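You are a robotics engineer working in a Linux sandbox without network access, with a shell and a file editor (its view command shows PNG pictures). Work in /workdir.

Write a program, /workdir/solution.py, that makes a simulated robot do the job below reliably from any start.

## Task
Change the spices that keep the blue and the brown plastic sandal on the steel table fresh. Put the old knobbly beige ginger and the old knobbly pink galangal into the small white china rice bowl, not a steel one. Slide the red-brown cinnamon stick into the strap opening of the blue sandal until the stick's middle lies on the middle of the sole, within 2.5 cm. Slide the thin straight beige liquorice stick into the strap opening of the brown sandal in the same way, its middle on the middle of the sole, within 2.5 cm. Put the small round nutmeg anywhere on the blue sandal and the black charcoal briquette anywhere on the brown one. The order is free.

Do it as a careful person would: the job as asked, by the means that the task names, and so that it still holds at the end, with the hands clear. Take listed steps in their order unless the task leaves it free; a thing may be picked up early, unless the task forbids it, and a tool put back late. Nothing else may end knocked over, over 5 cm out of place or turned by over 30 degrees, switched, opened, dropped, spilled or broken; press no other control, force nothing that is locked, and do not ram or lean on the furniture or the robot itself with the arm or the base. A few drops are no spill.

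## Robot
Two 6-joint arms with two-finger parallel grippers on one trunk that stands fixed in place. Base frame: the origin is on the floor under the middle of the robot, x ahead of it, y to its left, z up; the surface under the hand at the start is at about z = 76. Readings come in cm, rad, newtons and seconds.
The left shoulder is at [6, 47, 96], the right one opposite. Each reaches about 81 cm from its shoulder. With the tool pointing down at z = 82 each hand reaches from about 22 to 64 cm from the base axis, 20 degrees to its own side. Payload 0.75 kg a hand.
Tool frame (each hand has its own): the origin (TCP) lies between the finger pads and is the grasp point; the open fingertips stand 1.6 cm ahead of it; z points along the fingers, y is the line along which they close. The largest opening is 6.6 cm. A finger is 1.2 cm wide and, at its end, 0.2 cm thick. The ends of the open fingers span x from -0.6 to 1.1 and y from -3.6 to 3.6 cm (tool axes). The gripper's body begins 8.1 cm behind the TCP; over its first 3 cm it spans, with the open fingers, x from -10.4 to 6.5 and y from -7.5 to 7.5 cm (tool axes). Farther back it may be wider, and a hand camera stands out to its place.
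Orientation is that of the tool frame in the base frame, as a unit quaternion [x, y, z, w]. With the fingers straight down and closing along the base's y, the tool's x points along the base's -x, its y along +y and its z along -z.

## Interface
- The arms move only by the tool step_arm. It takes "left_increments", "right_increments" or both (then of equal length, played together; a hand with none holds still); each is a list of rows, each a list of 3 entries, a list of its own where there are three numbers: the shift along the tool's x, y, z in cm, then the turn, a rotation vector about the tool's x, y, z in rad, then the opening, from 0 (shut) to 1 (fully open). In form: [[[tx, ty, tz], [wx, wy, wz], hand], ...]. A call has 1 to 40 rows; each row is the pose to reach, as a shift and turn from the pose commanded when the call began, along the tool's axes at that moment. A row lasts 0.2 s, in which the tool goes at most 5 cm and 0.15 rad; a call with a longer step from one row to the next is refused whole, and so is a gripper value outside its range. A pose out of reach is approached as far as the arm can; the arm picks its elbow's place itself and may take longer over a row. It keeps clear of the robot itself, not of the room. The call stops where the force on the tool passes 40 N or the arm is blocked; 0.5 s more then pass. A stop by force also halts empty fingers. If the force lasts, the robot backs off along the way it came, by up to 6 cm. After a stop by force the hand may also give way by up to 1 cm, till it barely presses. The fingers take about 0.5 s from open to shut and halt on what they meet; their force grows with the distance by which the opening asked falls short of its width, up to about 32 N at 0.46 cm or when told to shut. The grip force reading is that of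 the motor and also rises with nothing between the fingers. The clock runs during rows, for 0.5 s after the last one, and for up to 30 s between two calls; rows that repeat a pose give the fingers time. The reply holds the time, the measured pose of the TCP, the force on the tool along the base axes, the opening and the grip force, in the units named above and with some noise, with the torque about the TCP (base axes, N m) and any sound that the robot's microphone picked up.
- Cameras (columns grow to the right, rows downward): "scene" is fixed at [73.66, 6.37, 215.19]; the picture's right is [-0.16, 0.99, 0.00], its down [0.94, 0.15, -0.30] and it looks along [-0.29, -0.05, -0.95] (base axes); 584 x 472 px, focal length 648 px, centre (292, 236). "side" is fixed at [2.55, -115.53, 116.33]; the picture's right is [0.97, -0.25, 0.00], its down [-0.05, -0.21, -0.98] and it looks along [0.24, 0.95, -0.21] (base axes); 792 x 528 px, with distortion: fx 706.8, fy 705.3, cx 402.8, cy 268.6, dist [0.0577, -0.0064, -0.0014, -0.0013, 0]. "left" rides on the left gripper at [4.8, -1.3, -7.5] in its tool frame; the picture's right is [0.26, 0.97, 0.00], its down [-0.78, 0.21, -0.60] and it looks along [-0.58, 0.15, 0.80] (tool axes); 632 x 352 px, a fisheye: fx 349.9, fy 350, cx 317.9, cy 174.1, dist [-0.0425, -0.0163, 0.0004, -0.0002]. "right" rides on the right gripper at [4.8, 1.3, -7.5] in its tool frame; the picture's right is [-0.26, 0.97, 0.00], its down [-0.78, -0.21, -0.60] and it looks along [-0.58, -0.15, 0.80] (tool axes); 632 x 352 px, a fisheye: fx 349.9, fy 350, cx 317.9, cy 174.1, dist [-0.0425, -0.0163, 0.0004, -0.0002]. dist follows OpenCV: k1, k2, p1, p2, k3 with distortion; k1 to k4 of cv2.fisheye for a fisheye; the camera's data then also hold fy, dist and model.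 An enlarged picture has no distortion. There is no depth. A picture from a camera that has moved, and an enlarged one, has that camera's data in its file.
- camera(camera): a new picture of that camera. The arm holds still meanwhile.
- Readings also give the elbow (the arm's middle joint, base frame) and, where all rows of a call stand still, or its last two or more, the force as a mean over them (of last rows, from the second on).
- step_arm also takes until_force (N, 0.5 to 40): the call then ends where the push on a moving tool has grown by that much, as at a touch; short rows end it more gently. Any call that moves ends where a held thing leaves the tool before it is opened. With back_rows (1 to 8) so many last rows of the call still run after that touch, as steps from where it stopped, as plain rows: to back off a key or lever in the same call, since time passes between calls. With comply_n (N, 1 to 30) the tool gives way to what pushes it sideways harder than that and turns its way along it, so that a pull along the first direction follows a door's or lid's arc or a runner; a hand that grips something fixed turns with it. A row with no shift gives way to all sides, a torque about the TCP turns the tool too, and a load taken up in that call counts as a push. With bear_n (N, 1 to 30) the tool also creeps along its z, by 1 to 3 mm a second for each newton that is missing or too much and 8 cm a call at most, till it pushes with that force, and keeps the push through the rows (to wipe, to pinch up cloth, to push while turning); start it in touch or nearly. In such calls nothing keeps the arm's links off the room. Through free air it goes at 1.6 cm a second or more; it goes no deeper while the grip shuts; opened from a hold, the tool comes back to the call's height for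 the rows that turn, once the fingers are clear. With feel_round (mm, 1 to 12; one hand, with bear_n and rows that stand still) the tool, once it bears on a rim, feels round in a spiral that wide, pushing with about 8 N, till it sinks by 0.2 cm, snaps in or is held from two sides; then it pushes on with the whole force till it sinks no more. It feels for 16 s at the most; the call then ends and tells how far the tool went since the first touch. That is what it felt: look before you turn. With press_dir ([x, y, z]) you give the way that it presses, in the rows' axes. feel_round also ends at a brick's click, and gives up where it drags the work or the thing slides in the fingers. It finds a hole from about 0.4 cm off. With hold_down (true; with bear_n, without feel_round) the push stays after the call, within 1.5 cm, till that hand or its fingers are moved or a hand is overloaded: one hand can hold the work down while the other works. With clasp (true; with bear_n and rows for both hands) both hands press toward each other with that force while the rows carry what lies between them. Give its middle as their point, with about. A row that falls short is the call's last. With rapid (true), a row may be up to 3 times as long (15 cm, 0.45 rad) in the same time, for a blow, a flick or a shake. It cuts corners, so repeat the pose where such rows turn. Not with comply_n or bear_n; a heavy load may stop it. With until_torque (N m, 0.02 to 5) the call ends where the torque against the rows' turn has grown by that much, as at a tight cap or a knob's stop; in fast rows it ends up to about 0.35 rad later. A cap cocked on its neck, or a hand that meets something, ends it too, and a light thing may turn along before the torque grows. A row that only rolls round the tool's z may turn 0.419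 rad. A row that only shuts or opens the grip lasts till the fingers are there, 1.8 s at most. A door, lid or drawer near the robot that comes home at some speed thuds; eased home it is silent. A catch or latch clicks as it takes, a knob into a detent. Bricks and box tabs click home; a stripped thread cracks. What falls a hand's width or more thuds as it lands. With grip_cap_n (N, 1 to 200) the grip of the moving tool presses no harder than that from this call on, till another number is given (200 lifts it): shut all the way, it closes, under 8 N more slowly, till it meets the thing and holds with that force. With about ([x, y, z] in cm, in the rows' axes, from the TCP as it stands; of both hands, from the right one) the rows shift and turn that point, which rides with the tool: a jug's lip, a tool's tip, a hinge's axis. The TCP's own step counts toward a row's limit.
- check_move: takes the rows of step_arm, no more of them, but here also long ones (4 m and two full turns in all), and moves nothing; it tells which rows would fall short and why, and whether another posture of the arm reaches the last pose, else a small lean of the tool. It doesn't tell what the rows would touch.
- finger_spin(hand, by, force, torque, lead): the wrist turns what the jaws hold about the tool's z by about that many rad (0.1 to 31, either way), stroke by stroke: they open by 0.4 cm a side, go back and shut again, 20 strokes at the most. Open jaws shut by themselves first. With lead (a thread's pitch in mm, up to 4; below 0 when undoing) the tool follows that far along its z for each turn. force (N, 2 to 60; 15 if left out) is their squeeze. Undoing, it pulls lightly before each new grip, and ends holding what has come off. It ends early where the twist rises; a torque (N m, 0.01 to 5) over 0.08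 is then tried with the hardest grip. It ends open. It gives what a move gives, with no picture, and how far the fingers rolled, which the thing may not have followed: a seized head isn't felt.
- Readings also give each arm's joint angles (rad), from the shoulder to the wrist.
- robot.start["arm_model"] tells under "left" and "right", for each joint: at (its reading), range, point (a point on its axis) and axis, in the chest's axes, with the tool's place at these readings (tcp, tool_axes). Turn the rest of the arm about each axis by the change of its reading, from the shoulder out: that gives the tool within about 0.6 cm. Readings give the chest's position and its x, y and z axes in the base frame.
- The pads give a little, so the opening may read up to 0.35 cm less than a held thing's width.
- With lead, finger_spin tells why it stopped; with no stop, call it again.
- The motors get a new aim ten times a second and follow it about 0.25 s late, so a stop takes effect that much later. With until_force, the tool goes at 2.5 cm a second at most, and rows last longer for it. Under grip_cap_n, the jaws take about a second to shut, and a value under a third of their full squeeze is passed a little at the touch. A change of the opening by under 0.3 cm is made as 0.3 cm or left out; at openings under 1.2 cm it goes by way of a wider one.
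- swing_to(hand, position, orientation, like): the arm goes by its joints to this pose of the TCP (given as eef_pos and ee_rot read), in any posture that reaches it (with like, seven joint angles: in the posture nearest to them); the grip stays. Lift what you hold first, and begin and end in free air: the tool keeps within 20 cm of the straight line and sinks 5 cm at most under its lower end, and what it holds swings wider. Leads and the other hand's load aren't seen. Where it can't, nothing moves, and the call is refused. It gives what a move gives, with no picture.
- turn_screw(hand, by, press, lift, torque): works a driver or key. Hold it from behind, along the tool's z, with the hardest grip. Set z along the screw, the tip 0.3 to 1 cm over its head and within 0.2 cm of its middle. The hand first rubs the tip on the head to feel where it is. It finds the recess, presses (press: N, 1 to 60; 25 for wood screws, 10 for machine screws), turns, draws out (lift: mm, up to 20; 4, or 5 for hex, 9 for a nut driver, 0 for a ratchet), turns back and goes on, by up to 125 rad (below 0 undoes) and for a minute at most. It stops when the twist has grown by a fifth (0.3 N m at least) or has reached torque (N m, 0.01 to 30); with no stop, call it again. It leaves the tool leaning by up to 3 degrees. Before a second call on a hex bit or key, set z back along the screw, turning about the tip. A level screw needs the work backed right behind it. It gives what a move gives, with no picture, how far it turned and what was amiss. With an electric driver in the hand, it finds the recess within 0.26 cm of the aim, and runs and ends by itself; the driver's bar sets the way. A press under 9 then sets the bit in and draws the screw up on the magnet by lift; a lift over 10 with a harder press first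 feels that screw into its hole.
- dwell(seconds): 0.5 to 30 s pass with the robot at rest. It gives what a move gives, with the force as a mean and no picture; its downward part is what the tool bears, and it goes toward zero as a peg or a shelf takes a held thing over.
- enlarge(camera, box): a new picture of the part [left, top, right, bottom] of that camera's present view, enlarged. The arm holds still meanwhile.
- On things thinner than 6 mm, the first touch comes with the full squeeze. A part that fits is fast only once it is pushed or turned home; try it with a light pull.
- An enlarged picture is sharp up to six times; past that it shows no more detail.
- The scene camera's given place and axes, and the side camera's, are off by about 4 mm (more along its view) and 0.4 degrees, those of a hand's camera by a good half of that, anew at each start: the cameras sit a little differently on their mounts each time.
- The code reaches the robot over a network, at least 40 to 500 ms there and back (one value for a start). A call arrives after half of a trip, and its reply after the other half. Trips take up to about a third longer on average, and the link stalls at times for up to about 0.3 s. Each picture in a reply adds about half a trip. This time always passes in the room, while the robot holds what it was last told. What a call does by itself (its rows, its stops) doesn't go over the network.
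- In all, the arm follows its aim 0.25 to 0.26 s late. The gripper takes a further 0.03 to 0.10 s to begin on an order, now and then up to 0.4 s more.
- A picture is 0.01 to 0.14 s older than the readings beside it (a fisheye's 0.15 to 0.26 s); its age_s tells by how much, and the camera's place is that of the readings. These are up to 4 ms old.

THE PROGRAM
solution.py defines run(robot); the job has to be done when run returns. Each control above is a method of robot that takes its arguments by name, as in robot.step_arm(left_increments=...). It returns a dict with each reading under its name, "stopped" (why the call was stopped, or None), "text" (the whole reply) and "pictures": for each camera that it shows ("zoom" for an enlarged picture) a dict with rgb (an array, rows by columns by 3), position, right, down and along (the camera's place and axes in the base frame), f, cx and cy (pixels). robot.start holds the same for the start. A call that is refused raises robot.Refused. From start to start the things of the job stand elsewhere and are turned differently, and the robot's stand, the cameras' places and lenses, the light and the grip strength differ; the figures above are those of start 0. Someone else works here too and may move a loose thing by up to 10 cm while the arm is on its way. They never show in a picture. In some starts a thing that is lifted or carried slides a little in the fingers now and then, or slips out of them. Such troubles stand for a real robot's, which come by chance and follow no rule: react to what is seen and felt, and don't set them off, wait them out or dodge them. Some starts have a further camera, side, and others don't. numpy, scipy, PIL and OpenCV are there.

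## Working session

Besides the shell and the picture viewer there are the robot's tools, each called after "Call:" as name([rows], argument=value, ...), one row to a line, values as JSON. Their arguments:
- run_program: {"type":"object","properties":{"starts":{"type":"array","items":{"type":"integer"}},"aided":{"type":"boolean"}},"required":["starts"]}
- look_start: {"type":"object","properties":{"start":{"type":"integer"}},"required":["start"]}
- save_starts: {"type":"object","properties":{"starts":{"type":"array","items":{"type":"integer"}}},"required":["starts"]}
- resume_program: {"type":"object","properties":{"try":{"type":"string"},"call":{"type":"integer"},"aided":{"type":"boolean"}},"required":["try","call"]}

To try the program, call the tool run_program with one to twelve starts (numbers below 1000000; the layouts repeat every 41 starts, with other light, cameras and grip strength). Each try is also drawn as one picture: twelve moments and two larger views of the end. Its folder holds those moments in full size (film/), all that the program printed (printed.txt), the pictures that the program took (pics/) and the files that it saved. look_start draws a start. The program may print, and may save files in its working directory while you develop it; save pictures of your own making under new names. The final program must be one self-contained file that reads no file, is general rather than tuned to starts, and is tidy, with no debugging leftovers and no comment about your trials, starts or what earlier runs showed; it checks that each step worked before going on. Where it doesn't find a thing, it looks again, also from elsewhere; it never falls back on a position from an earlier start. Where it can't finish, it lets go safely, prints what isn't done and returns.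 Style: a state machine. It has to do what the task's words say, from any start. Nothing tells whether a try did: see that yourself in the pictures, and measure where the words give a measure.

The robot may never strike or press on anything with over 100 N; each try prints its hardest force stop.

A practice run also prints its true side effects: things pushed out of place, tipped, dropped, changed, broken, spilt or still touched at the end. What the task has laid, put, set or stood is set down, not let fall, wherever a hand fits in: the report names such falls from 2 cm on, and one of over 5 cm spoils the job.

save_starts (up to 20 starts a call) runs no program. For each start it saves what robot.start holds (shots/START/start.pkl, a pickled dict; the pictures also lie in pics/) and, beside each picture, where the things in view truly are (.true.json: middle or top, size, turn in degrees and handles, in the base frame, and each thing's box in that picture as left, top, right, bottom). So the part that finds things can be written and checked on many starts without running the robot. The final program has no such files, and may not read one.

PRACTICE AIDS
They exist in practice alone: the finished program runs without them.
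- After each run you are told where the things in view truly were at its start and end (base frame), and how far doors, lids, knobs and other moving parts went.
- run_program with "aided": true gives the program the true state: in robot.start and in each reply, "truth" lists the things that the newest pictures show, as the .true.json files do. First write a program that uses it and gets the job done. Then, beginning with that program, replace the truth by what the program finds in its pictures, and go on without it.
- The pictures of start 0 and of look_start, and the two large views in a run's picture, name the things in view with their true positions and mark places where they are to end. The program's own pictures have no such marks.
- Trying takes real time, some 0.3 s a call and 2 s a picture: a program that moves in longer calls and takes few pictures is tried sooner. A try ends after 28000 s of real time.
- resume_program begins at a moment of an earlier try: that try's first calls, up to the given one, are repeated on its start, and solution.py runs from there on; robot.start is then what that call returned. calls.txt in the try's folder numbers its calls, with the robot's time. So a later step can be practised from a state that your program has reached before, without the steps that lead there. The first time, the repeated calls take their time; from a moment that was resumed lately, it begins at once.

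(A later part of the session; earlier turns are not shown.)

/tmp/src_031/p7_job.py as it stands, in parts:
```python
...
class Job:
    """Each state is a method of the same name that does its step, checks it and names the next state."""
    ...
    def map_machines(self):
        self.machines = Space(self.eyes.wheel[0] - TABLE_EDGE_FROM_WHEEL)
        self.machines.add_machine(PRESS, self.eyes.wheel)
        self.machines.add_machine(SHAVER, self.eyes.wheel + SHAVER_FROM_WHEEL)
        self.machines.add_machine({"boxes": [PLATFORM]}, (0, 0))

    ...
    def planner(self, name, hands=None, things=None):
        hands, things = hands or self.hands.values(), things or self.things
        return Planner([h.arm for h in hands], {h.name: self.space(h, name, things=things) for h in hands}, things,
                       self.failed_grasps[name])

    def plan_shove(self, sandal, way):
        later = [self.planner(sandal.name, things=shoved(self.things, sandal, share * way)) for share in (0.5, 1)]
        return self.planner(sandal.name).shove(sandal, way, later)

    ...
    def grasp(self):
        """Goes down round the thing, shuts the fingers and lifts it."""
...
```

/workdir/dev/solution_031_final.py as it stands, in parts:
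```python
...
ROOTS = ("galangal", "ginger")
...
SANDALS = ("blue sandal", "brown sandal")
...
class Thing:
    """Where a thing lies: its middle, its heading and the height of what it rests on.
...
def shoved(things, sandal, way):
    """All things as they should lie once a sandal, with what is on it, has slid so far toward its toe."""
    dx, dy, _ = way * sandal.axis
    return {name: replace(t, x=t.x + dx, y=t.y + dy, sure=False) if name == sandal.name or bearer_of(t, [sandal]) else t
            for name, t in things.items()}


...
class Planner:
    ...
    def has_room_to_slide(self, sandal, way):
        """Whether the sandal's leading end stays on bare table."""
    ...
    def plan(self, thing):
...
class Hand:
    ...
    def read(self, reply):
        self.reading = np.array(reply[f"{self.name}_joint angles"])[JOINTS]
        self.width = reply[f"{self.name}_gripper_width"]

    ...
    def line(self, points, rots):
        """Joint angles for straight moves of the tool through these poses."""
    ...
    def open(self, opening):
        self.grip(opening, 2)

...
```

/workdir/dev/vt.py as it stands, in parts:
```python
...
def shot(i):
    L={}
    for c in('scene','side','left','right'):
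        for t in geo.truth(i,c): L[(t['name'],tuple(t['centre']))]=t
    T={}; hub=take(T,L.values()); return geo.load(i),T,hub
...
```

```bash
cd /workdir; cat src/p6_eyes.py
```

```text
# ------------------------------------------------------------------------------------------------
# Finding things
# ------------------------------------------------------------------------------------------------

def arm_hulls(arm, q, opening, load=None, whole=True):
    """The fingers and their load, or the whole arm, as convex sets of points."""
    pos, rot, elbow, wrist = arm.frames(q)
    parts = [np.column_stack([(arm.FINGER[:, :3] + (0, opening / 2, 0)) * (1, side, 1), arm.FINGER[:, 3]])
             for side in (-1, 1)]
    parts += [] if load is None else [load + (0, 0, 0, 0.5)]
    parts += [arm.body[:14], arm.body[13:15], arm.body[15:]] if whole else []
    hulls = [globes(pos + apply(rot, part[:, :3]), part[:, 3] + (1.2 if whole else 0.2)) for part in parts]
    return hulls + ([globes([wrist, elbow], 5.0), globes([elbow, arm.shoulder], 5.5)] if whole else [])


def border(low, high, inset, height):
    """Points along the edge of a level rectangle."""
    (x0, y0), (x1, y1) = np.add(low[:2], inset), np.subtract(high[:2], inset)
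    corners = np.array([(x0, y0, height), (x1, y0, height), (x1, y1, height), (x0, y1, height), (x0, y0, height)])
    return np.vstack([np.linspace(a, b, 12, endpoint=False) for a, b in zip(corners, corners[1:])]) + TABLE * UP


def find_wheel(view):
    """Where the press's wheel stands: its green rim and both machines' base plates must fit at once."""
    green, blue = np.float32(view.colour(*GREEN)), np.float32(view.colour(*BLUE))
    rim = np.roll(circle(48), 2, 1)
    probes = [(green, *[rim * (WHEEL_RADIUS + d) + WHEEL_HEIGHT * UP for d in (0, 2.2)])]
    for image, parts, at in ((green, PRESS, (0, 0)), (blue, SHAVER, SHAVER_FROM_WHEEL)):
        probes += [(image, *[border(*parts["boxes"][0], sign * d, 1.0) + (*at, 0) for sign in (1, -1)])
                   for d in (0.5, 1.2)]
    shifts = grid((40, -30), (90, 70), 0.6)
    for _ in range(2):
        score = np.mean([view.sample(image, inner, shifts).mean((1, 2)) - view.sample(image, outer, shifts).mean((1, 2))
                         for image, inner, outer in probes], 0)
        wheel = shifts[np.argmax(score)]
        shifts = grid(wheel - 0.8, wheel + 0.8, 0.1)
    return wheel, score.max()


def landmarks(thing):
    if thing.name in SANDALS:
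        return np.array([(*thing.to_world(along), SOLE) for along in (-8, 8)])
    return np.array([(thing.x, thing.y, BOWL_RIM) if thing.name == "bowl" else thing.centre])


def table_area(wheel):
    """Two corners of the part of the table on which the things may lie."""
    return wheel + (0.5 - TABLE_EDGE_FROM_WHEEL, -72), wheel + (26, 24)


def near(view, thing, others, reach=2.5, swing=0.4, pull=0.004):
    """The best match for a thing close to where it is thought to be; an empty one if the view is blind to it."""
    match, = fit(Evidence(view, thing, others), thing, thing.xy - reach, thing.xy + reach, swing, pull=pull)
    blind = thing.faint if view.is_fixed else thing.name in LIGHT and view.burnt_out(hull_of(thing)).mean() > 0.4
    return Match(thing, 0.0, 0.0) if blind and not match.found else match


def stands_still(views, thing, others):
    """Whether these views together show a thing where it was, and clearly better than a little way off."""
    shifts, total = grid((-10, -10), (10, 10), 0.4), 0.0
    side = round(len(shifts) ** 0.5)
    for view in views:
        scores, _ = Evidence(view, thing, others).scores(thing, shifts, 48, 0.4)
        total += ndimage.maximum_filter(scores.reshape(side, side), 5).ravel()
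    return total[norm(shifts) < 0.1].max() > total[norm(shifts) > 4].max() + 0.03


def is_plausible(view, thing, others):
    """Whether a small thing in this pose has a sharp outline, as shading has not, and lies inside no other one.

    From afar the bowl's wall and its shadow look like a light spice, so only a hand's camera may find one there."""
    def balls(t):
        return t.centre + t.balls()[:, :3] @ turn(2, t.yaw).T, t.balls()[:, 3]

    if thing.name not in GOAL:
        return True
    centres, radii = balls(thing)
    collides = any(np.any(norm(centres[:, None] - c) < radii[:, None] + r - 0.9)
                   for c, r in (balls(other) for other in others if other.name in GOAL and other.name != thing.name))
    bowl = next((other for other in others if other.name == "bowl"), None)
    if bowl and view.is_fixed and thing.name in LIGHT and 2.5 < norm(thing.xy - bowl.xy) < 6.0:
        return False
    return (in_bowl(thing, bowl) or not collides) and Evidence(view, thing, others).crispness(thing) > 0.2


def grounded(view, match, others):
    """A match, fitted anew if the thing rests on something else there than was assumed."""
    floor = floor_under(match.thing, others)
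    if match.thing.name not in GOAL or match.score < 0.1 or abs(floor - match.thing.floor) < 1:
        return match
    return near(view, replace(match.thing, floor=floor), others, 2.0)


def carried_along(thing, before, after):
    """A thing where it should lie now that the bowl or the sandal that bears it may have moved."""
    bearer = bearer_of(thing, before.values())
    if bearer is None or bearer.name not in after:
        return thing
    x, y = after[bearer.name].to_world(*bearer.to_local(thing.xy))
    return replace(thing, x=x, y=y, yaw=thing.yaw + after[bearer.name].yaw - bearer.yaw)


def anywhere(view, name, others, low, high):
    """The best match for a thing in a part of the table; a root is the likelier for lying on a sandal."""
    def merit(match):
        return match.score - 0.1 * match.thing.fallen + 0.15 * (name in ROOTS and match.thing.floor == SOLE)

    matches = []
    for fallen in (False, True)[:1 + (name == "charcoal")]:
        guess = Thing(name, *(low + high) / 2, fallen=fallen)
        matches += fit(Evidence(view, guess, others, nearby=False), guess, low, high, np.pi, 3)
    matches = sorted((grounded(view, match, others) for match in matches), key=merit, reverse=True)
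    return next((m for m in matches if is_plausible(view, m.thing, others)), replace(matches[0], score=0.0))


class Eyes:
    """Takes the pictures, finds the things in them and ties each hand's camera to the scene camera."""

    # Things are sought in this order, and among those of one group, which look alike, the plainest first.
    GROUPS = (SANDALS[:1], SANDALS[1:], ("bowl",), STICKS + ROOTS, ("charcoal",), ("nutmeg",))
    ORDER = sum(GROUPS, ())
    DOUBT = np.append(np.radians([0.5, 0.6, 0.6, 2.5, 2.5, 2.5]), [1.0, 1.0, 0.4])  # joint offsets, shift
    PLAIN = 0.7  # a score that no other thing reaches by chance

    def __init__(self, robot, hands):
        self.robot, self.hands = robot, hands
        self.wheel, self.machines, self.wheel_hulls = None, [], []
        self.scene_position = np.array(robot.start["pictures"]["scene"]["position"])
        self.sightings, self.guesses = {name: [] for name in hands}, {}
        self.fields = {name: self.field(hand) for name, hand in hands.items()}

    def picture(self, camera):
        return self.robot.camera(camera=camera)["pictures"][camera]

    def find_machines(self):
        """Tells whether one of the cameras shows where the machines stand."""
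        for camera in ("scene", "scene", "left", "right"):
            wheel, score = find_wheel(View(self.picture(camera)))
            if score > 0.15:
                *press, disc = machine_hulls(PRESS, wheel)
                rim = np.roll(circle(24), 2, 1) * WHEEL_RADIUS + (*wheel, WHEEL_HEIGHT)
                self.wheel, self.wheel_hulls = wheel, [disc]
                self.machines = press + machine_hulls(SHAVER, wheel + SHAVER_FROM_WHEEL)
                self.machines += [globes(ends, 1.1) for ends in zip(rim, np.roll(rim, 1, 0))]
                return True
        return False

    def blockers(self, looking=None):
        return self.machines + [hull for hand in self.hands.values() for hull in
                                arm_hulls(hand.arm, hand.q, hand.width, hand.load, hand is not looking)]

    def scene(self, box=None):
        """A view from the scene camera, or an enlarged part of it, without the floor before the table."""
        picture = self.robot.enlarge(camera="scene", box=box)["pictures"]["zoom"] if box else self.picture("scene")
        view = View(picture, self.blockers(), self.wheel_hulls)
        floor = combinations((-60, self.wheel[0] - TABLE_EDGE_FROM_WHEEL), (-150, 150), [TABLE]).T
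        view.valid *= 1 - view.cover([floor])
        return view

    def zoom(self, view, thing):
        """An enlarged view round a thing in a view from the scene camera."""
        size = np.array(view.valid.shape[::-1])
        corner = np.clip(view.pixels(view.local(landmarks(thing).mean(0))) - size / 6, 0, size - size // 3).astype(int)
        return self.scene([*map(int, corner), *map(int, corner + size // 3)])

    def mounted(self, hand, picture):
        """The view of a picture that a hand's camera has just taken."""
        view = View(picture, wheel=self.wheel_hulls)
        pos, rot = hand.nominal.pose(hand.reading)
        view.mount = (view.position - pos) @ rot, rot.T @ view.axes
        self.place_view(view, hand)
        return view

    def place_view(self, view, hand):
        """Puts a hand's view where that hand's corrected joint angles say it is."""
        pos, rot = hand.pose
        view.position, view.axes, view.blockers = pos + rot @ view.mount[0], rot @ view.mount[1], self.blockers(hand)

    def from_hand(self, hand):
        return self.mounted(hand, self.picture(hand.name))

    def field(self, hand):
        """A view of a hand's camera, and the part of it that is well clear of its edges and the open fingers."""
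        view = self.mounted(hand, self.robot.start["pictures"][hand.name])
        free = view.valid * (1 - view.cover(arm_hulls(hand.arm, hand.q, FULL_OPENING, whole=False)))
        return view, cv2.erode(free, np.ones((41, 41)), borderValue=0)

    def would_show(self, hand, q, points, space):
        """How well a hand's camera would show each point (columns) from each set of joint angles (rows)."""
        view, field = self.fields[hand.name]
        pos, rot = hand.arm.pose(q)
        eyes = pos + apply(rot, view.mount[0])
        local = (points - eyes[:, None]) @ rot @ view.mount[1]
        inside = ndimage.map_coordinates(field, np.moveaxis(view.pixels(local)[..., ::-1], -1, 0), order=0)
        return inside * ramp(norm(local), 60, 25) * space.sight_is_free(points, eyes[:, None])

    def would_hide(self, hand, q, points):
        """Whether an arm would hide each point (columns) from the scene camera at each set of joint angles (rows)."""
        centres, radii = hand.arm.balls(q, hand.width, hand.load)
        rays = points - self.scene_position
        offs = centres[:, radii > 1] - self.scene_position
        squares = (offs ** 2).sum(-1)[..., None] - (offs @ (rays.T / norm(rays))) ** 2
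        return np.any(squares < (radii[radii > 1, None] + 2) ** 2, 1)

    def survey(self, known, held=None, lenient=False):
        """All things that the scene camera shows, and those known to lie where it cannot see them."""
        view, found = self.scene(), {}
        known = {name: thing for name, thing in known.items() if name != held}
        for name in filter(known.__contains__, self.ORDER):
            match = near(view, known[name], {**known, **found}.values())
            if match.is_clear and norm(match.thing.xy - known[name].xy) < 1.0:
                found[name] = match.thing
        for group in self.GROUPS:
            sought = [name for name in group if name not in found and name != held]
            if len(sought) > 1:
                sought.sort(key=lambda name: -anywhere(view, name, found.values(), *table_area(self.wheel)).score)
            for name in sought:
                before = name in known and carried_along(known[name], known, found)
                thing = self.find(view, name, before, found, lenient)
                if thing:
                    found[name] = thing
        return found

    def find(self, view, name, before, others, lenient):
        """A thing in a view from the scene camera, be it near its last pose or elsewhere, or None.

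        A thing that was seen before is taken to be still there as long as its place is hidden.  Elsewhere it has to
        show clearly, or else the match is only kept as a guess for the search, unless that has been given up."""
        stored, others = before and before.sure and in_bowl(before, others.get("bowl")), others.values()
        close = before and near(view, before, others, swing=np.pi / 2 if name in ROOTS else 0.4)
        if stored and not close.refutes:
            return before
        hidden = stored or (before and before.sure and not close.refutes)
        close = close and self.sharpened(view, grounded(view, close, others), others)
        match = anywhere(view, name, others, *table_area(self.wheel))
        if close and close.score + 0.15 > match.score:
            match, lenient = close, True
        elif hidden and match.score < self.PLAIN:
            return before
        else:
            match = self.sharpened(view, match, others)
        self.guesses[name] = match.thing
        return match.thing if match.is_clear or (lenient and match.found) else before if hidden else None

    def sharpened(self, view, match, others):
        """A match from the scene camera, fitted anew to an enlarged picture if it is in doubt."""
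        if match.score < 0.1 or match.is_clear:
            return match
        return near(self.zoom(view, match.thing), match.thing, others, 1.8)

    def seek(self, view, names, things, spots):
        """Those of the named things that a hand's view plainly shows among some spots on the table."""
        low, high = table_area(self.wheel)
        low, high, found = np.maximum(low, spots.min(0) - 3), np.minimum(high, spots.max(0) + 3), {}
        for name in filter(names.__contains__, self.ORDER):
            others = [*things.values(), *found.values()]
            match = near(view, anywhere(view, name, others, low, high).thing, others)
            if match.is_clear and is_plausible(view, match.thing, others):
                found[name] = replace(match.thing, faint=True)
        return found

    def observe(self, hand, things, reaches=(2.0,)):
        """Looks for the things with a hand's camera and corrects the hand by where they show.

        Gives the view and the matches."""
        view, earlier = self.from_hand(hand), self.sightings[hand.name]
        for reach in reaches:
            matches, sightings = {}, []
            for name in filter(things.__contains__, self.ORDER):
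                thing = things[name]
                if not view.shows(hull_of(thing)) or in_bowl(thing, things.get("bowl")):
                    continue
                seen = {n: m.thing for n, m in matches.items() if m.found}
                others = ({**things, **seen} if reach < 3 else seen).values()
                matches[name] = match = near(view, thing, others, reach, 0.2, 0.04 / reach ** 2)
                if match.is_clear and match.seen > 0.65:
                    rays = view.local(landmarks(match.thing)) @ view.mount[1].T
                    sightings += [(hand.reading, view.mount[0], ray / norm(ray), mark)
                                  for ray, mark in zip(rays, landmarks(thing))]
            self.sightings[hand.name] = earlier + sightings
            self.adjust(hand)
            self.place_view(view, hand)
        return view, matches

    @staticmethod
    def changes(view, things, matches):
        """The things that a view or a hand's matches show to have left their places."""
        gone = []
        for name, thing in things.items():
            if not in_bowl(thing, things.get("bowl")):
                tests = [near(view, thing, things.values(), 1.5, 0.2)] + ([matches[name]] if name in matches else [])
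                if any(test.refutes for test in tests) and not any(test.is_clear for test in tests):
                    gone.append(name)
        return gone

    def adjust(self, hand):
        """The small joint offsets and the shift of an arm that best explain its sightings, the nearest first."""
        if not self.sightings[hand.name]:
            return
        readings, eyes, rays, marks = map(np.array, zip(*self.sightings[hand.name]))
        weights = (1 + (norm((readings - hand.reading) * JOINT_SWEEP) / 30) ** 2) ** -0.5

        def errors(values):
            pos, rot = hand.corrected_arm(values[:6], values[6:]).pose(readings + values[:6])
            offs = marks - pos - apply(rot, eyes)
            misses = np.cross(offs, apply(rot, rays)) * (weights / (0.2 + 0.004 * norm(offs)))[:, None]
            return np.append(misses / (1 + norm(misses)[:, None] ** 2 / 4) ** 0.25, values / self.DOUBT)

        values = least_squares(errors, np.zeros(9), x_scale=self.DOUBT).x
        hand.correct(values[:6], values[6:])
```

```bash
cd /workdir; ls runs | tail -30; ls runs/031_start1235 runs/032_start1235 | head -40; cat runs/031_start1235/printed.txt | head -60; cat dev/shim.py; cat dev/jp.py
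```

```text
020_start34
020_start35
025_start144
025_start156
025_start33
025_start98
026_start36
026_start37
026_start38
026_start39
026_start40
027_start1003
027_start1011
027_start1020
027_start1029
027_start1038
028_start36
030_start1236
030_start1239
030_start1242
030_start1266
030_start1267
031_start1235
031_start1246
031_start1252
031_start1256
031_start1264
031_start1285
032_start1235
032_start1256
runs/031_start1235:
calls.txt
film
film.png
pics
printed.txt
solution.py

runs/032_start1235:
calls.txt
film
film.png
log.pkl
pics
printed.txt
solution.py
states.txt
carry interrupted: the hand does not get to its aim
put_back interrupted: stopped in row 16 (left hand): the force on the tool passed its limit at 45 N (the readings are from after the stop); the commanded pose is now the measured one
not done: liquorice


# ---- development only: a record of all calls ----
import pickle as _pickle, time as _time, traceback as _traceback


class _Recorder:
    def __init__(self, robot):
        self.robot, self.start, self.Refused, self.log, self.count, self.job = robot, robot.start, robot.Refused, [], 0, None
        self.keep('start', {}, robot.start)

    def keep(self, call, args, reply):
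        d = {k: v for k, v in reply.items() if k not in ('pictures', 'text')}
        d['pictures'] = {c: {k: v for k, v in p.items() if k != 'rgb'} for c, p in reply.get('pictures', {}).items()}
        d.update(call=call, args=args, index=self.count, state=getattr(self, 'state', None))
        if self.job:
            j = self.job
            d.update(name=j.name, things={n: vars(t) for n, t in j.things.items()},
                     loads={n: h.load for n, h in j.hands.items()}, offsets={n: np.r_[h.offset, h.arm.shoulder - h.nominal.shoulder] for n, h in j.hands.items()},
                     before={n: (h.command, h.learnt.copy()) for n, h in j.hands.items()})
        self.log.append(d)
        self.count += 1
        return reply

    def __getattr__(self, name):
        if name not in ('step_arm', 'camera', 'enlarge', 'dwell', 'check_move', 'swing_to'):
        return lambda **a: self.keep(name, a, getattr(self.robot, name)(**a))


def run(robot):
    rec = _Recorder(robot)
    out = open('states.txt', 'w')
    for s in State:
        f = getattr(Job, s.name.lower(), None)
        if f and not hasattr(f, 'plain'):
            def wrapped(self, f=f, s=s):
                rec.state, t0 = s.name, _time.process_time()
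                nxt = None
                try:
                    nxt = f(self)
                    return nxt
                finally:
                    h = self.hand
                    clock = [d['clock'] for d in rec.log if 'clock' in d][-1]
                    line = '%d t%.0f cpu%.1f %s->%s %s' % (rec.count - 1, clock, _time.process_time() - t0, s.name, nxt and nxt.name, self.name)
                    if h:
                        line += ' %s %s w%.2f' % (h.name[0], h.arm.pose(h.q)[0].round(1), h.width)
                    if s.name == 'CHOOSE' and self.plan and nxt and nxt.name == 'APPROACH':
                        line += ' cost %.1f stop %s' % (self.plan.cost, self.plan.is_stop)
                    print(line, file=out, flush=True)
            wrapped.plain = f
            setattr(Job, s.name.lower(), wrapped)
    try:
        rec.job = Job(rec)
        rec.job.run()
    except Exception:
        _traceback.print_exc(file=out)
        print(_traceback.format_exc()[-1200:])
    finally:
        out.close()
        _pickle.dump(rec.log, open('log.pkl', 'wb'))
"""Plans whole jobs offline from the truth with the state machine's own choosing: jp.py start..."""
import sys,os,glob,time
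sys.path.insert(0,'/workdir/dev')
exec(open('/workdir/dev/vt.py').read())
exec(open(os.environ.get('SRC','/workdir/src')+'/p7_job.py').read())
class Rb: pass
for i in map(int,sys.argv[1:]):
    r=Rb(); r.start,T,hub=shot(i); j=Job(r); j.eyes.wheel=hub; j.map_machines()
    j.things={n:Thing(**vars(t)) for n,t in T.items()}; out=[]; t0=time.time()
    if j.missing(): print(i,'missing',j.missing()); continue
    for _ in range(20):
        s=j.choose()
        while s in(State.MAKE_REACHABLE,State.CHOOSE): s=getattr(j,s.name.lower())()
        if s is State.FINISHED: break
        P=j.plan; a=P.arm; t=j.thing; n=j.name; r0=P.grasp.route(t); q0=a.solve(*r0)[0]
        if n in SANDALS:
            j.homes.setdefault(n,t.xy); j.things=shoved(j.things,t,P.way); q1=a.solve(*P.grasp.route(j.thing))[0]
            out.append('SHOVE%.1f:%s%.1f/e%.0f,%.0f'%(P.way,a.name[0],P.cost,100*q0[:,2].min(),100*q1[:,2].min()))
        else:
            q1=a.solve(*P.place.route(t,P.grasp))[0]; sp=j.space(j.hand,n)
            room=min(sp.clearance(a,q0,P.grasp.opening,None,t.floor).min(),sp.clearance(a,q1,release_opening(t),None,P.place.floor).min())
            e=min(q0[:,2].min(),q1[:,2].min())
            if e<0.8 or P.cost>6 or P.is_stop: out.append('%s:%s%.1f%s/e%.0f/t%.0f/r%.1f'%(n[:3],a.name[0],P.cost,'*'*P.is_stop,100*e,np.degrees(np.arccos(-r0[1][0,2,2])),room))
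            j.things[n]=replace(P.place.expected(t,j.others().values()),sure=True)
        j.stuck.clear()
    print(i,' '.join(out),j.undone(2.5) or '',flush=True)
```

View /workdir/shots/5/pics/000_scene.png

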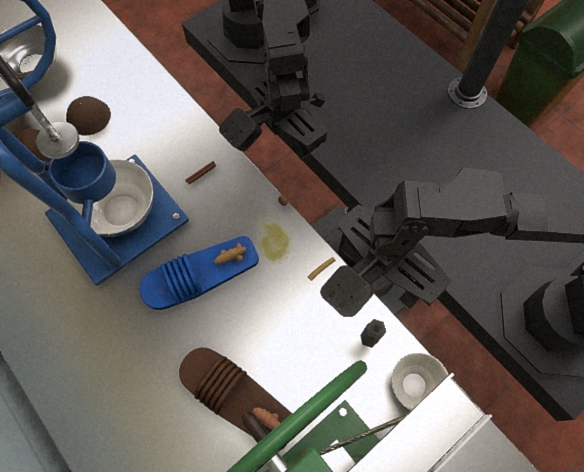

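```bash
cd /workdir; cat dev/vt.py | head -60; time python3 dev/jp.py 5; cat runs/032_start1235/states.txt | head -70
```

```text
"""Vision test helpers."""
import sys,time,pickle,glob,os
sys.path.insert(0,'/workdir/dev')
exec(''.join(open(f).read() for f in sorted(glob.glob(os.environ.get('SRC','/workdir/src')+'/p[1-6]*.py'))))
import geo, data
np.set_printoptions(precision=2,suppress=True,linewidth=200)
NAMES={'ginger piece':'ginger','galangal piece':'galangal','cinnamon piece':'cinnamon','liquorice piece':'liquorice','nutmeg':'nutmeg','charcoal briquette':'charcoal','green-flowered rice bowl':'bowl'}
def take(T,lst):
    sand=[];hub=None
    for t in lst:
        x,y,_=t['centre']
        if t['name'] in NAMES: n=NAMES[t['name']]; T[n]=Thing(n,x,y,np.radians(t['yaw']),t['foot_top_z'][0],n=='charcoal' and t['tilt']>45)
        if t['name']=='plastic sandal': sand.append(t)
        if t['name']=='sugar cane press wheel': hub=np.array([t['pivot'][0],t['pivot'][1]-1.2])
    first=not all(s in T for s in SANDALS)
    key=[(n,T[r if first else n].xy) for n,r in zip(SANDALS,('ginger','galangal'))]
    for t in sand:
        n=min(key,key=lambda k:norm(k[1]-t['centre'][:2]))[0]; T[n]=Thing(n,*t['centre'][:2],np.radians(t['yaw']))
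    return hub
def shot(i):
    L={}
    for c in('scene','side','left','right'):
        for t in geo.truth(i,c): L[(t['name'],tuple(t['centre']))]=t
    T={}; hub=take(T,L.values()); return geo.load(i),T,hub
def draw(view,things,img=None,col=(0,255,0),k=1):
    img=cv2.resize(np.uint8(view.rgb[:,:,::-1]*255),None,fx=k,fy=k,interpolation=cv2.INTER_CUBIC) if img is None else img
    for t in things:
        p,_=view.outline(hull_of(t),80); uv=(view.pixels(view.local(p))+.5)*k-.5
        cv2.polylines(img,[np.int32(np.clip(uv,-3e3,3e3)*16)],True,col,1,cv2.LINE_AA,4)
        if t.name in SANDALS:
            cv2.circle(img,tuple(int(v) for v in np.clip(view.pixels(view.local(np.append(t.to_world(11),SOLE)))*k,-3e3,3e3)),3,col,-1)
    return img
def tile(ims,cols,out,sc=1):
    ims=[cv2.resize(i,None,fx=sc,fy=sc,interpolation=cv2.INTER_AREA) if sc!=1 else i for i in ims]
    h=max(i.shape[0] for i in ims); w=max(i.shape[1] for i in ims); M=np.zeros(((len(ims)+cols-1)//cols*h,cols*w,3),np.uint8)
    for k,i in enumerate(ims): M[k//cols*h:k//cols*h+i.shape[0],k%cols*w:k%cols*w+i.shape[1]]=i if i.ndim==3 else i[...,None]
    cv2.imwrite(out,M)
5 gal:l13.7/e91/t32/r0.1 liq:l7.3/e154/t13/r0.5 
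6 t9 cpu0.3 START->SURVEY None r [ 23.9 -43.1 102.9] w6.61
8 t9 cpu8.6 SURVEY->CALIBRATE None r [ 23.9 -43.1 102.9] w6.61
18 t56 cpu5.8 CALIBRATE->SURVEY None r [ 24.  -43.  102.9] w6.61
20 t56 cpu0.8 SURVEY->CHOOSE None r [ 24.  -43.  102.9] w6.61
20 t56 cpu2.1 CHOOSE->APPROACH galangal l [ 24.  43. 103.] w6.61 cost 13.9 stop False
22 t70 cpu0.1 APPROACH->AIM galangal l [58.2 21.2 85.1] w6.61
24 t70 cpu0.9 AIM->GRASP galangal l [58.2 20.6 84.9] w6.61
33 t91 cpu0.0 GRASP->CARRY galangal l [58.2 21.3 85.2] w1.82
35 t101 cpu0.2 CARRY->None galangal l [39.1 30.2 86.4] w0.00
36 t102 cpu0.0 LET_GO->WITHDRAW galangal l [39.1 30.2 86.4] w3.00
39 t112 cpu0.1 WITHDRAW->SURVEY galangal l [ 24.   43.  103.2] w3.00
41 t112 cpu1.4 SURVEY->CHOOSE galangal l [ 24.   43.  103.2] w3.00
41 t112 cpu0.7 CHOOSE->APPROACH galangal l [ 24.   43.  103.2] w3.00 cost 4.9 stop False
42 t119 cpu0.1 APPROACH->AIM galangal l [27.2 50.4 79.6] w6.10
44 t119 cpu0.8 AIM->GRASP galangal l [27.6 51.2 79.6] w6.10
51 t137 cpu0.0 GRASP->WITHDRAW galangal l [28.6 49.  79.6] w6.16
53 t145 cpu0.1 WITHDRAW->SURVEY galangal l [ 23.8  42.9 103.1] w6.16
55 t145 cpu0.8 SURVEY->CHOOSE galangal l [ 23.8  42.9 103.1] w6.16
55 t145 cpu2.2 CHOOSE->APPROACH galangal l [ 23.8  42.9 103.1] w6.16 cost 5.2 stop False
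60 t181 cpu0.1 APPROACH->None galangal l [19.2 46.4 92.5] w5.40
61 t182 cpu0.0 LET_GO->WITHDRAW galangal l [19.2 46.4 92.5] w5.40
63 t190 cpu0.1 WITHDRAW->SURVEY galangal l [ 16.5  43.1 111.3] w5.40
66 t190 cpu1.5 SURVEY->CHOOSE galangal l [ 16.5  43.1 111.3] w5.40
66 t190 cpu2.0 CHOOSE->APPROACH galangal l [ 16.5  43.1 111.3] w5.40 cost 6.0 stop False
69 t200 cpu0.2 APPROACH->AIM galangal l [25.7 45.8 83.7] w5.40
71 t200 cpu1.0 AIM->WITHDRAW galangal l [25.6 45.9 83.7] w5.40
73 t207 cpu0.2 WITHDRAW->SURVEY galangal l [ 24.   42.9 102.8] w5.40
76 t207 cpu1.4 SURVEY->CHOOSE galangal l [ 24.   42.9 102.8] w5.40
76 t207 cpu2.1 CHOOSE->APPROACH galangal l [ 24.   42.9 102.8] w5.40 cost 7.0 stop False
77 t214 cpu0.1 APPROACH->AIM galangal l [26.8 47.8 83.6] w6.41
79 t214 cpu1.0 AIM->WITHDRAW galangal l [27.  47.8 83.6] w6.41
81 t220 cpu0.1 WITHDRAW->SURVEY galangal l [ 23.9  43.2 103. ] w6.41
83 t220 cpu0.8 SURVEY->CHOOSE galangal l [ 23.9  43.2 103. ] w6.41
83 t220 cpu2.1 CHOOSE->APPROACH galangal l [ 23.9  43.2 103. ] w6.41 cost 7.1 stop False
84 t227 cpu0.1 APPROACH->AIM galangal l [27.1 48.6 83.4] w5.40
86 t227 cpu1.0 AIM->WITHDRAW galangal l [27.1 48.6 83.4] w5.40
88 t233 cpu0.1 WITHDRAW->SURVEY galangal l [ 23.9  43.2 103. ] w5.40
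90 t233 cpu0.8 SURVEY->CHOOSE galangal l [ 23.9  43.2 103. ] w5.40
90 t233 cpu2.2 CHOOSE->APPROACH galangal l [ 23.9  43.2 103. ] w5.40 cost 7.1 stop False
91 t240 cpu0.1 APPROACH->AIM galangal l [27.  48.8 83.6] w5.40
93 t240 cpu0.9 AIM->WITHDRAW galangal l [27.  48.8 83.6] w5.40
95 t246 cpu0.1 WITHDRAW->SURVEY galangal l [ 24.   43.  103.1] w5.40
97 t246 cpu0.7 SURVEY->CHOOSE galangal l [ 24.   43.  103.1] w5.40
97 t246 cpu2.0 CHOOSE->APPROACH galangal l [ 24.   43.  103.1] w5.40 cost 7.1 stop False
98 t252 cpu0.1 APPROACH->AIM galangal l [27.1 48.8 83.5] w5.40
99 t252 cpu0.4 AIM->GRASP galangal l [27.1 48.8 83.5] w5.40
105 t266 cpu0.0 GRASP->WITHDRAW galangal l [26.9 48.9 83.4] w5.38
107 t271 cpu0.1 WITHDRAW->SURVEY galangal l [ 23.9  42.9 103. ] w5.38
109 t271 cpu0.7 SURVEY->CHOOSE galangal l [ 23.9  42.9 103. ] w5.38
109 t271 cpu1.9 CHOOSE->APPROACH galangal l [ 23.9  42.9 103. ] w5.38 cost 7.3 stop False
117 t316 cpu0.2 APPROACH->None galangal l [17.1 44.5 91.7] w5.96
118 t317 cpu0.0 LET_GO->WITHDRAW galangal l [17.1 44.6 91.7] w5.96
120 t321 cpu0.1 WITHDRAW->SURVEY galangal l [ 11.5  38.4 108.4] w5.96
122 t321 cpu1.3 SURVEY->CHOOSE galangal l [ 11.5  38.4 108.4] w5.96
122 t321 cpu2.5 CHOOSE->APPROACH galangal l [ 11.5  38.4 108.4] w5.96 cost 8.3 stop False
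125 t332 cpu0.1 APPROACH->AIM galangal l [26.4 46.2 84.1] w5.46
127 t332 cpu1.4 AIM->WITHDRAW galangal l [26.3 46.2 84.1] w5.46
129 t341 cpu0.0 WITHDRAW->SURVEY galangal l [ 24.   43.4 103. ] w5.46
131 t341 cpu0.7 SURVEY->CHOOSE galangal l [ 24.   43.4 103. ] w5.46
131 t341 cpu2.5 CHOOSE->APPROACH galangal l [ 24.   43.4 103. ] w5.46 cost 8.6 stop False
132 t349 cpu0.0 APPROACH->AIM galangal l [26.  46.9 84.1] w6.38
134 t349 cpu0.8 AIM->WITHDRAW galangal l [26.  46.9 84.1] w6.38
136 t356 cpu0.0 WITHDRAW->SURVEY galangal l [ 24.   43.1 102.9] w6.38
138 t356 cpu0.7 SURVEY->CHOOSE galangal l [ 24.   43.1 102.9] w6.38
138 t356 cpu2.3 CHOOSE->APPROACH galangal l [ 24.   43.1 102.9] w6.38 cost 8.5 stop False
140 t365 cpu0.0 APPROACH->AIM galangal l [26.1 46.5 84. ] w6.38
142 t365 cpu0.7 AIM->WITHDRAW galangal l [26.  46.5 84. ] w6.38
144 t371 cpu0.0 WITHDRAW->SURVEY galangal l [ 24.1  43.2 103. ] w6.38
146 t371 cpu0.7 SURVEY->CHOOSE galangal l [ 24.1  43.2 103. ] w6.38
146 t371 cpu2.7 CHOOSE->APPROACH galangal l [ 24.1  43.2 103. ] w6.38 cost 7.9 stop False
real	0m8.691s
user	0m8.397s
sys	0m0.365s
```

View /workdir/runs/031_start1235/film.png

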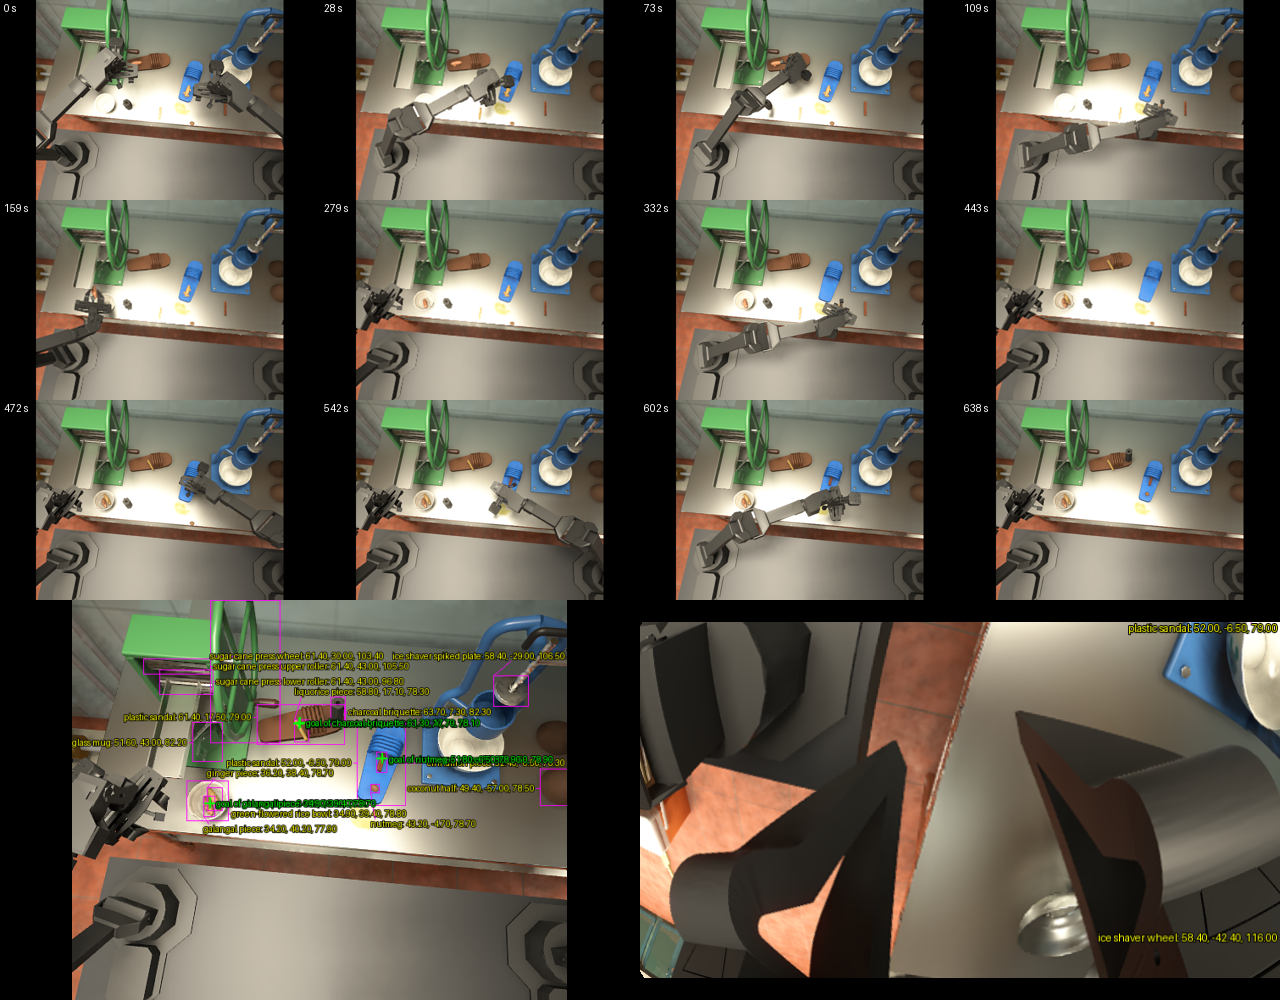

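```bash
cd /workdir; cat > dev/sh5.py <<'E'
import sys,os,glob,time
sys.path.insert(0,'/workdir/dev')
exec(open('/workdir/dev/vt.py').read())
exec(open(os.environ.get('SRC','/workdir/src')+'/p7_job.py').read())
class Rb: pass
i=int(sys.argv[1]); S=sys.argv[2]+' sandal'; names=Job.BEFORE[S]
r=Rb(); r.start,T,hub=shot(i); j=Job(r); j.eyes.wheel=hub; j.map_machines()
j.things={n:Thing(**vars(t)) for n,t in T.items()}
s=j.things[S]
for way in (0,3.5,4.5,6,7,9.5,-3.5,-4.5,-7,-9.5):
    sh=way and j.plan_shove(s,way)
    after=shoved(j.things,s,way); out=[]
    if way and not sh: print(way,'no shove',j.planner(S).has_room_to_slide(s,way)); continue
    for n in names:
        P=j.planner(n,things=after).plan(after[n])
        out.append((n,P and (P.arm.name,round(P.cost,1),P.is_stop)))
        if n in ROOTS: after[n]=replace(after[n],x=after['bowl'].x,y=after['bowl'].y)
    back=None
    if way:
        keep=j.things; j.things=after; back=j.plan_shove(after[S],-way); j.things=keep
    print(way,sh and (sh.arm.name,round(sh.cost,1)),out,back and (back.arm.name,round(back.cost,1)))
E
python3 dev/sh5.py 5 brown; (python3 dev/jp.py $(seq 0 20) > /tmp/jp_a.txt &  python3 dev/jp.py $(seq 21 40) > /tmp/jp_b.txt; wait); cat /tmp/jp_a.txt /tmp/jp_b.txt
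```

```text
0 0 [('galangal', ('left', np.float64(13.7), False)), ('liquorice', ('left', np.float64(7.3), False))] None
3.5 ('left', np.float64(8.8)) [('galangal', ('left', np.float64(8.6), False)), ('liquorice', ('left', np.float64(3.8), False))] ('left', np.float64(19.0))
4.5 ('left', np.float64(8.9)) [('galangal', ('left', np.float64(8.3), False)), ('liquorice', ('left', np.float64(2.6), False))] ('left', np.float64(23.0))
6 ('left', np.float64(8.9)) [('galangal', ('left', np.float64(7.9), False)), ('liquorice', ('left', np.float64(2.5), False))] None
7 ('left', np.float64(8.8)) [('galangal', ('left', np.float64(7.0), False)), ('liquorice', ('left', np.float64(2.3), False))] None
9.5 ('left', np.float64(9.2)) [('galangal', ('left', np.float64(7.0), False)), ('liquorice', ('left', np.float64(2.0), False))] None
-3.5 no shove False
-4.5 no shove False
-7 no shove False
-9.5 no shove False
0 gin:r4.3*/e97/t10/r2.8 
1  
2 liq:l3.3/e76/t13/r1.5 
3 gal:l3.1/e76/t25/r0.9 gin:r5.8*/e103/t0/r2.9 liq:r3.7/e78/t2/r1.1 cha:l1.8/e76/t50/r1.4 
4 gin:r6.5*/e81/t20/r1.4 cin:r1.7/e77/t16/r1.6 
5 gal:l13.7/e91/t32/r0.1 liq:l7.3/e154/t13/r0.5 
6 gal:l13.6*/e77/t35/r0.4 gin:r6.3*/e92/t13/r2.7 liq:l6.7/e79/t34/r0.1 
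7 liq:r1.2/e77/t10/r1.6 
8  
9 SHOVE9.5:r19.5/e71,130 gal:l4.9/e75/t29/r0.6 liq:r3.2/e77/t6/r1.2 SHOVE-9.5:l0.5/e126,94 cha:l7.2/e87/t50/r1.0 
10 gin:r4.2*/e87/t10/r2.0 liq:l2.8/e78/t0/r1.4 cha:l0.4/e79/t20/r3.8 
11  
12 SHOVE9.5:l8.3/e75,122 gin:l2.5/e78/t41/r1.4 liq:l3.2/e78/t0/r0.7 SHOVE-9.5:l0.5/e129,94 cha:l2.6/e77/t60/r1.2 
13 gal:l7.0/e74/t34/r0.4 liq:l4.2/e77/t18/r0.9 cha:l0.9/e78/t40/r2.7 
14 gin:r11.7*/e73/t35/r0.3 liq:l2.2/e75/t6/r1.6 cin:r12.5*/e102/t0/r2.8 cin:r8.5/e77/t31/r0.1 
15 cha:l1.2/e76/t40/r1.9 
16 gal:r11.1*/e76/t28/r1.6 gin:r12.3*/e74/t34/r1.1 liq:r3.7/e78/t2/r1.3 cin:r4.4/e75/t10/r1.2 
17  
18 gal:l7.1/e75/t40/r0.1 gin:r6.1*/e100/t20/r2.6 
19 gin:r4.2*/e108/t0/r2.7 cha:l6.6/e126/t74/r0.4 
20 gal:l3.7/e78/t29/r0.7 
21 gal:r5.3/e75/t24/r0.2 
22 cha:l7.0/e158/t71/r0.2 
23 gin:r1.5/e76/t10/r1.4 
24 gin:r5.0/e74/t29/r0.7 
25 gin:r7.0*/e88/t31/r1.3 nut:r1.0/e79/t31/r1.8 
26 gal:r6.8*/e91/t20/r2.0 gin:r4.5/e78/t31/r0.6 liq:r3.3/e72/t0/r1.2 
27 gin:r4.7*/e87/t10/r2.8 liq:r1.3/e75/t10/r1.6 
28 gal:l6.4/e80/t36/r0.5 liq:l4.6/e76/t18/r0.7 cha:l1.1/e77/t40/r1.7 
29 gin:l4.9/e75/t48/r1.0 cin:r1.3/e78/t30/r1.7 
30 cin:r2.2/e77/t16/r1.1 nut:r1.4/e79/t31/r1.3 
31 gal:l3.0/e77/t25/r0.9 gin:l3.3/e80/t41/r1.4 
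32 gin:r10.2*/e74/t32/r1.3 cin:r4.3/e75/t20/r0.9 
33 gin:r5.5*/e88/t30/r2.2 
34 gal:r12.9*/e77/t34/r1.3 gin:r4.7/e80/t28/r0.9 liq:r7.4/e81/t2/r0.5 
35 gal:r9.3*/e89/t13/r1.6 gin:r7.4*/e80/t8/r1.2 
36 gal:l8.4/e73/t36/r0.5 liq:l6.7/e80/t34/r0.3 
37 gin:r5.0*/e130/t10/r2.3 gin:l1.0/e78/t8/r1.3 
38 gal:l6.8/e77/t35/r0.4 gin:r4.2*/e89/t10/r2.8 liq:r6.5/e77/t10/r0.7 
39 gal:l6.7/e83/t40/r0.5 
40  
```

```bash
cd /workdir; cat > dev/sh6.py <<'E'
import sys,os,glob,time
sys.path.insert(0,'/workdir/dev')
exec(open('/workdir/dev/vt.py').read())
exec(open(os.environ.get('SRC','/workdir/src')+'/p7_job.py').read())
class Rb: pass
for i in map(int,sys.argv[1:]):
  r=Rb(); r.start,T,hub=shot(i); j=Job(r); j.eyes.wheel=hub; j.map_machines()
  j.things={n:Thing(**vars(t)) for n,t in T.items()}
  for S in SANDALS:
    s=j.things[S]; names=Job.BEFORE[S]; line=[]
    for way in (0,3.5,-3.5):
        sh=way and j.plan_shove(s,way)
        after=shoved(j.things,s,way); out=[]
        if way and not sh: line.append('%+.1f: none'%way); continue
        for n in names:
            P=j.planner(n,things=after).plan(after[n])
            out.append('%.1f%s(g%.1f)'%(P.cost,'*'*P.is_stop,P.grasp.cost) if P else 'None')
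            if n in ROOTS:
                first=P.cost if P else 99
                after[n]=replace(after[n],x=after['bowl'].x,y=after['bowl'].y)
        if not way and first<6.5: break
        line.append('%+.1f: sh%.1f %s'%(way,sh.cost if way else 0,' '.join(out)))
    if line: print(i,S[:2],' | '.join(line),flush=True)
E
(python3 dev/sh6.py 4 5 6 9 12 13 14 16 18 > /tmp/a.txt & python3 dev/sh6.py 25 26 32 34 35 36 38 39 > /tmp/b.txt; wait); cat /tmp/a.txt /tmp/b.txt
for f in runs/0[12]*/states.txt runs/03*/states.txt; do n=$(grep -c "AIM->WITHDRAW" $f); [ $n -gt 1 ] && echo $f $n; done; ls -d runs/*_start{5,46,87,128} 2>/dev/null
```

```text
4 bl +0.0: sh0.0 7.2*(g0.1) 1.7(g0.8) | +3.5: sh1.8 6.8*(g0.0) 2.0(g0.7) | -3.5: sh0.5 8.4*(g0.9) 3.4(g0.9)
5 br +0.0: sh0.0 13.7(g6.2) 7.3(g1.7) | +3.5: sh8.8 8.6(g4.5) 3.8(g0.0) | -3.5: none
6 bl +0.0: sh0.0 8.8*(g0.4) 0.4(g0.1) | +3.5: sh1.4 8.6*(g0.1) 0.7(g0.3) | -3.5: none
6 br +0.0: sh0.0 13.6*(g1.6) 6.7(g1.3) | +3.5: sh4.0 8.1(g1.1) 3.1(g0.4) | -3.5: sh0.5 30.4*(g5.0) None
9 br +0.0: sh0.0 None 12.0(g0.4) | +3.5: sh17.8 16.2*(g6.5) 6.8(g0.4) | -3.5: sh0.5 None None
12 br +0.0: sh0.0 18.4*(g4.7) 12.7(g2.2) | +3.5: sh8.4 5.6(g1.6) 3.9(g0.4) | -3.5: sh0.5 28.3(g6.9) None
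13 br +0.0: sh0.0 7.0(g2.1) 4.2(g0.4) | +3.5: none | -3.5: sh11.6 12.8*(g3.0) 7.9(g0.5)
14 bl +0.0: sh0.0 13.3*(g3.1) 12.5*(g0.0) | +3.5: sh10.1 9.4*(g2.0) 4.2(g0.8) | -3.5: sh0.5 None None
16 bl +0.0: sh0.0 13.0*(g2.0) 4.4(g0.9) | +3.5: sh8.2 10.9*(g1.0) 2.6(g0.0) | -3.5: sh0.5 21.2*(g7.0) 7.8(g0.8)
16 br +0.0: sh0.0 11.1*(g0.7) 3.7(g1.1) | +3.5: none | -3.5: sh0.5 12.5*(g2.1) 3.7(g0.9)
18 bl +0.0: sh0.0 9.1*(g0.1) 1.6(g1.0) | +3.5: sh2.7 9.4*(g0.3) 1.7(g1.0) | -3.5: none
18 br +0.0: sh0.0 7.1(g1.3) 1.5(g0.6) | +3.5: sh5.6 10.4*(g0.7) 2.9(g0.6) | -3.5: none
25 bl +0.0: sh0.0 9.2*(g0.6) 2.7(g0.5) | +3.5: sh2.5 8.6*(g0.1) 1.5(g0.9) | -3.5: sh0.5 12.1*(g2.0) 6.8(g0.9)
26 bl +0.0: sh0.0 8.7*(g1.6) 3.5(g0.5) | +3.5: sh7.2 7.3*(g0.6) 1.4(g0.4) | -3.5: sh0.5 11.3*(g1.7) 6.3(g0.9)
26 br +0.0: sh0.0 6.8*(g0.1) 3.3(g0.0) | +3.5: sh1.1 6.7*(g0.0) 1.8(g0.0) | -3.5: sh0.5 7.2*(g0.4) 2.5(g0.9)
32 bl +0.0: sh0.0 12.5*(g2.4) 4.3(g0.8) | +3.5: sh6.0 10.0*(g0.7) 2.2(g0.8) | -3.5: sh0.5 23.0*(g4.7) 8.3(g1.0)
34 bl +0.0: sh0.0 10.8*(g0.4) 3.1(g0.9) | +3.5: sh2.4 9.0*(g0.1) 3.4(g0.4) | -3.5: sh0.5 15.6*(g2.6) 7.7(g0.7)
34 br +0.0: sh0.0 12.9*(g2.4) 7.4(g0.9) | +3.5: sh6.5 10.7*(g0.9) 4.4(g0.3) | -3.5: sh0.7 20.5*(g6.3) 9.8(g2.3)
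35 bl +0.0: sh0.0 9.3*(g0.4) 0.3(g0.0) | +3.5: sh0.5 9.3*(g0.4) 0.3(g0.0) | -3.5: sh2.3 9.3*(g0.4) 0.6(g0.0)
35 br +0.0: sh0.0 9.3*(g0.4) 0.1(g0.0) | +3.5: sh0.5 9.2*(g0.4) 0.2(g0.1) | -3.5: none
36 br +0.0: sh0.0 8.4(g2.0) 6.7(g0.7) | +3.5: sh7.4 4.6(g0.5) 3.3(g0.4) | -3.5: sh0.5 13.7(g3.6) 11.4(g0.9)
38 br +0.0: sh0.0 6.8(g1.9) 6.5(g0.9) | +3.5: sh8.9 4.2(g0.6) 4.3(g0.9) | -3.5: sh0.5 13.4(g3.6) 11.3(g2.2)
39 br +0.0: sh0.0 6.7(g1.6) 1.0(g0.1) | +3.5: sh4.6 7.4(g0.8) 1.3(g0.1) | -3.5: sh10.5 5.7(g1.8) 0.9(g0.0)
runs/010_start0/states.txt 5
runs/011_start16/states.txt 3
runs/014_start20/states.txt 2
runs/016_start9/states.txt 6
runs/017_start29/states.txt 2
runs/017_start30/states.txt 5
runs/019_start53/states.txt 4
runs/019_start71/states.txt 2
runs/025_start156/states.txt 3
runs/025_start33/states.txt 2
runs/025_start98/states.txt 4
runs/032_start1235/states.txt 13
runs/006_start5
runs/011_start5
```

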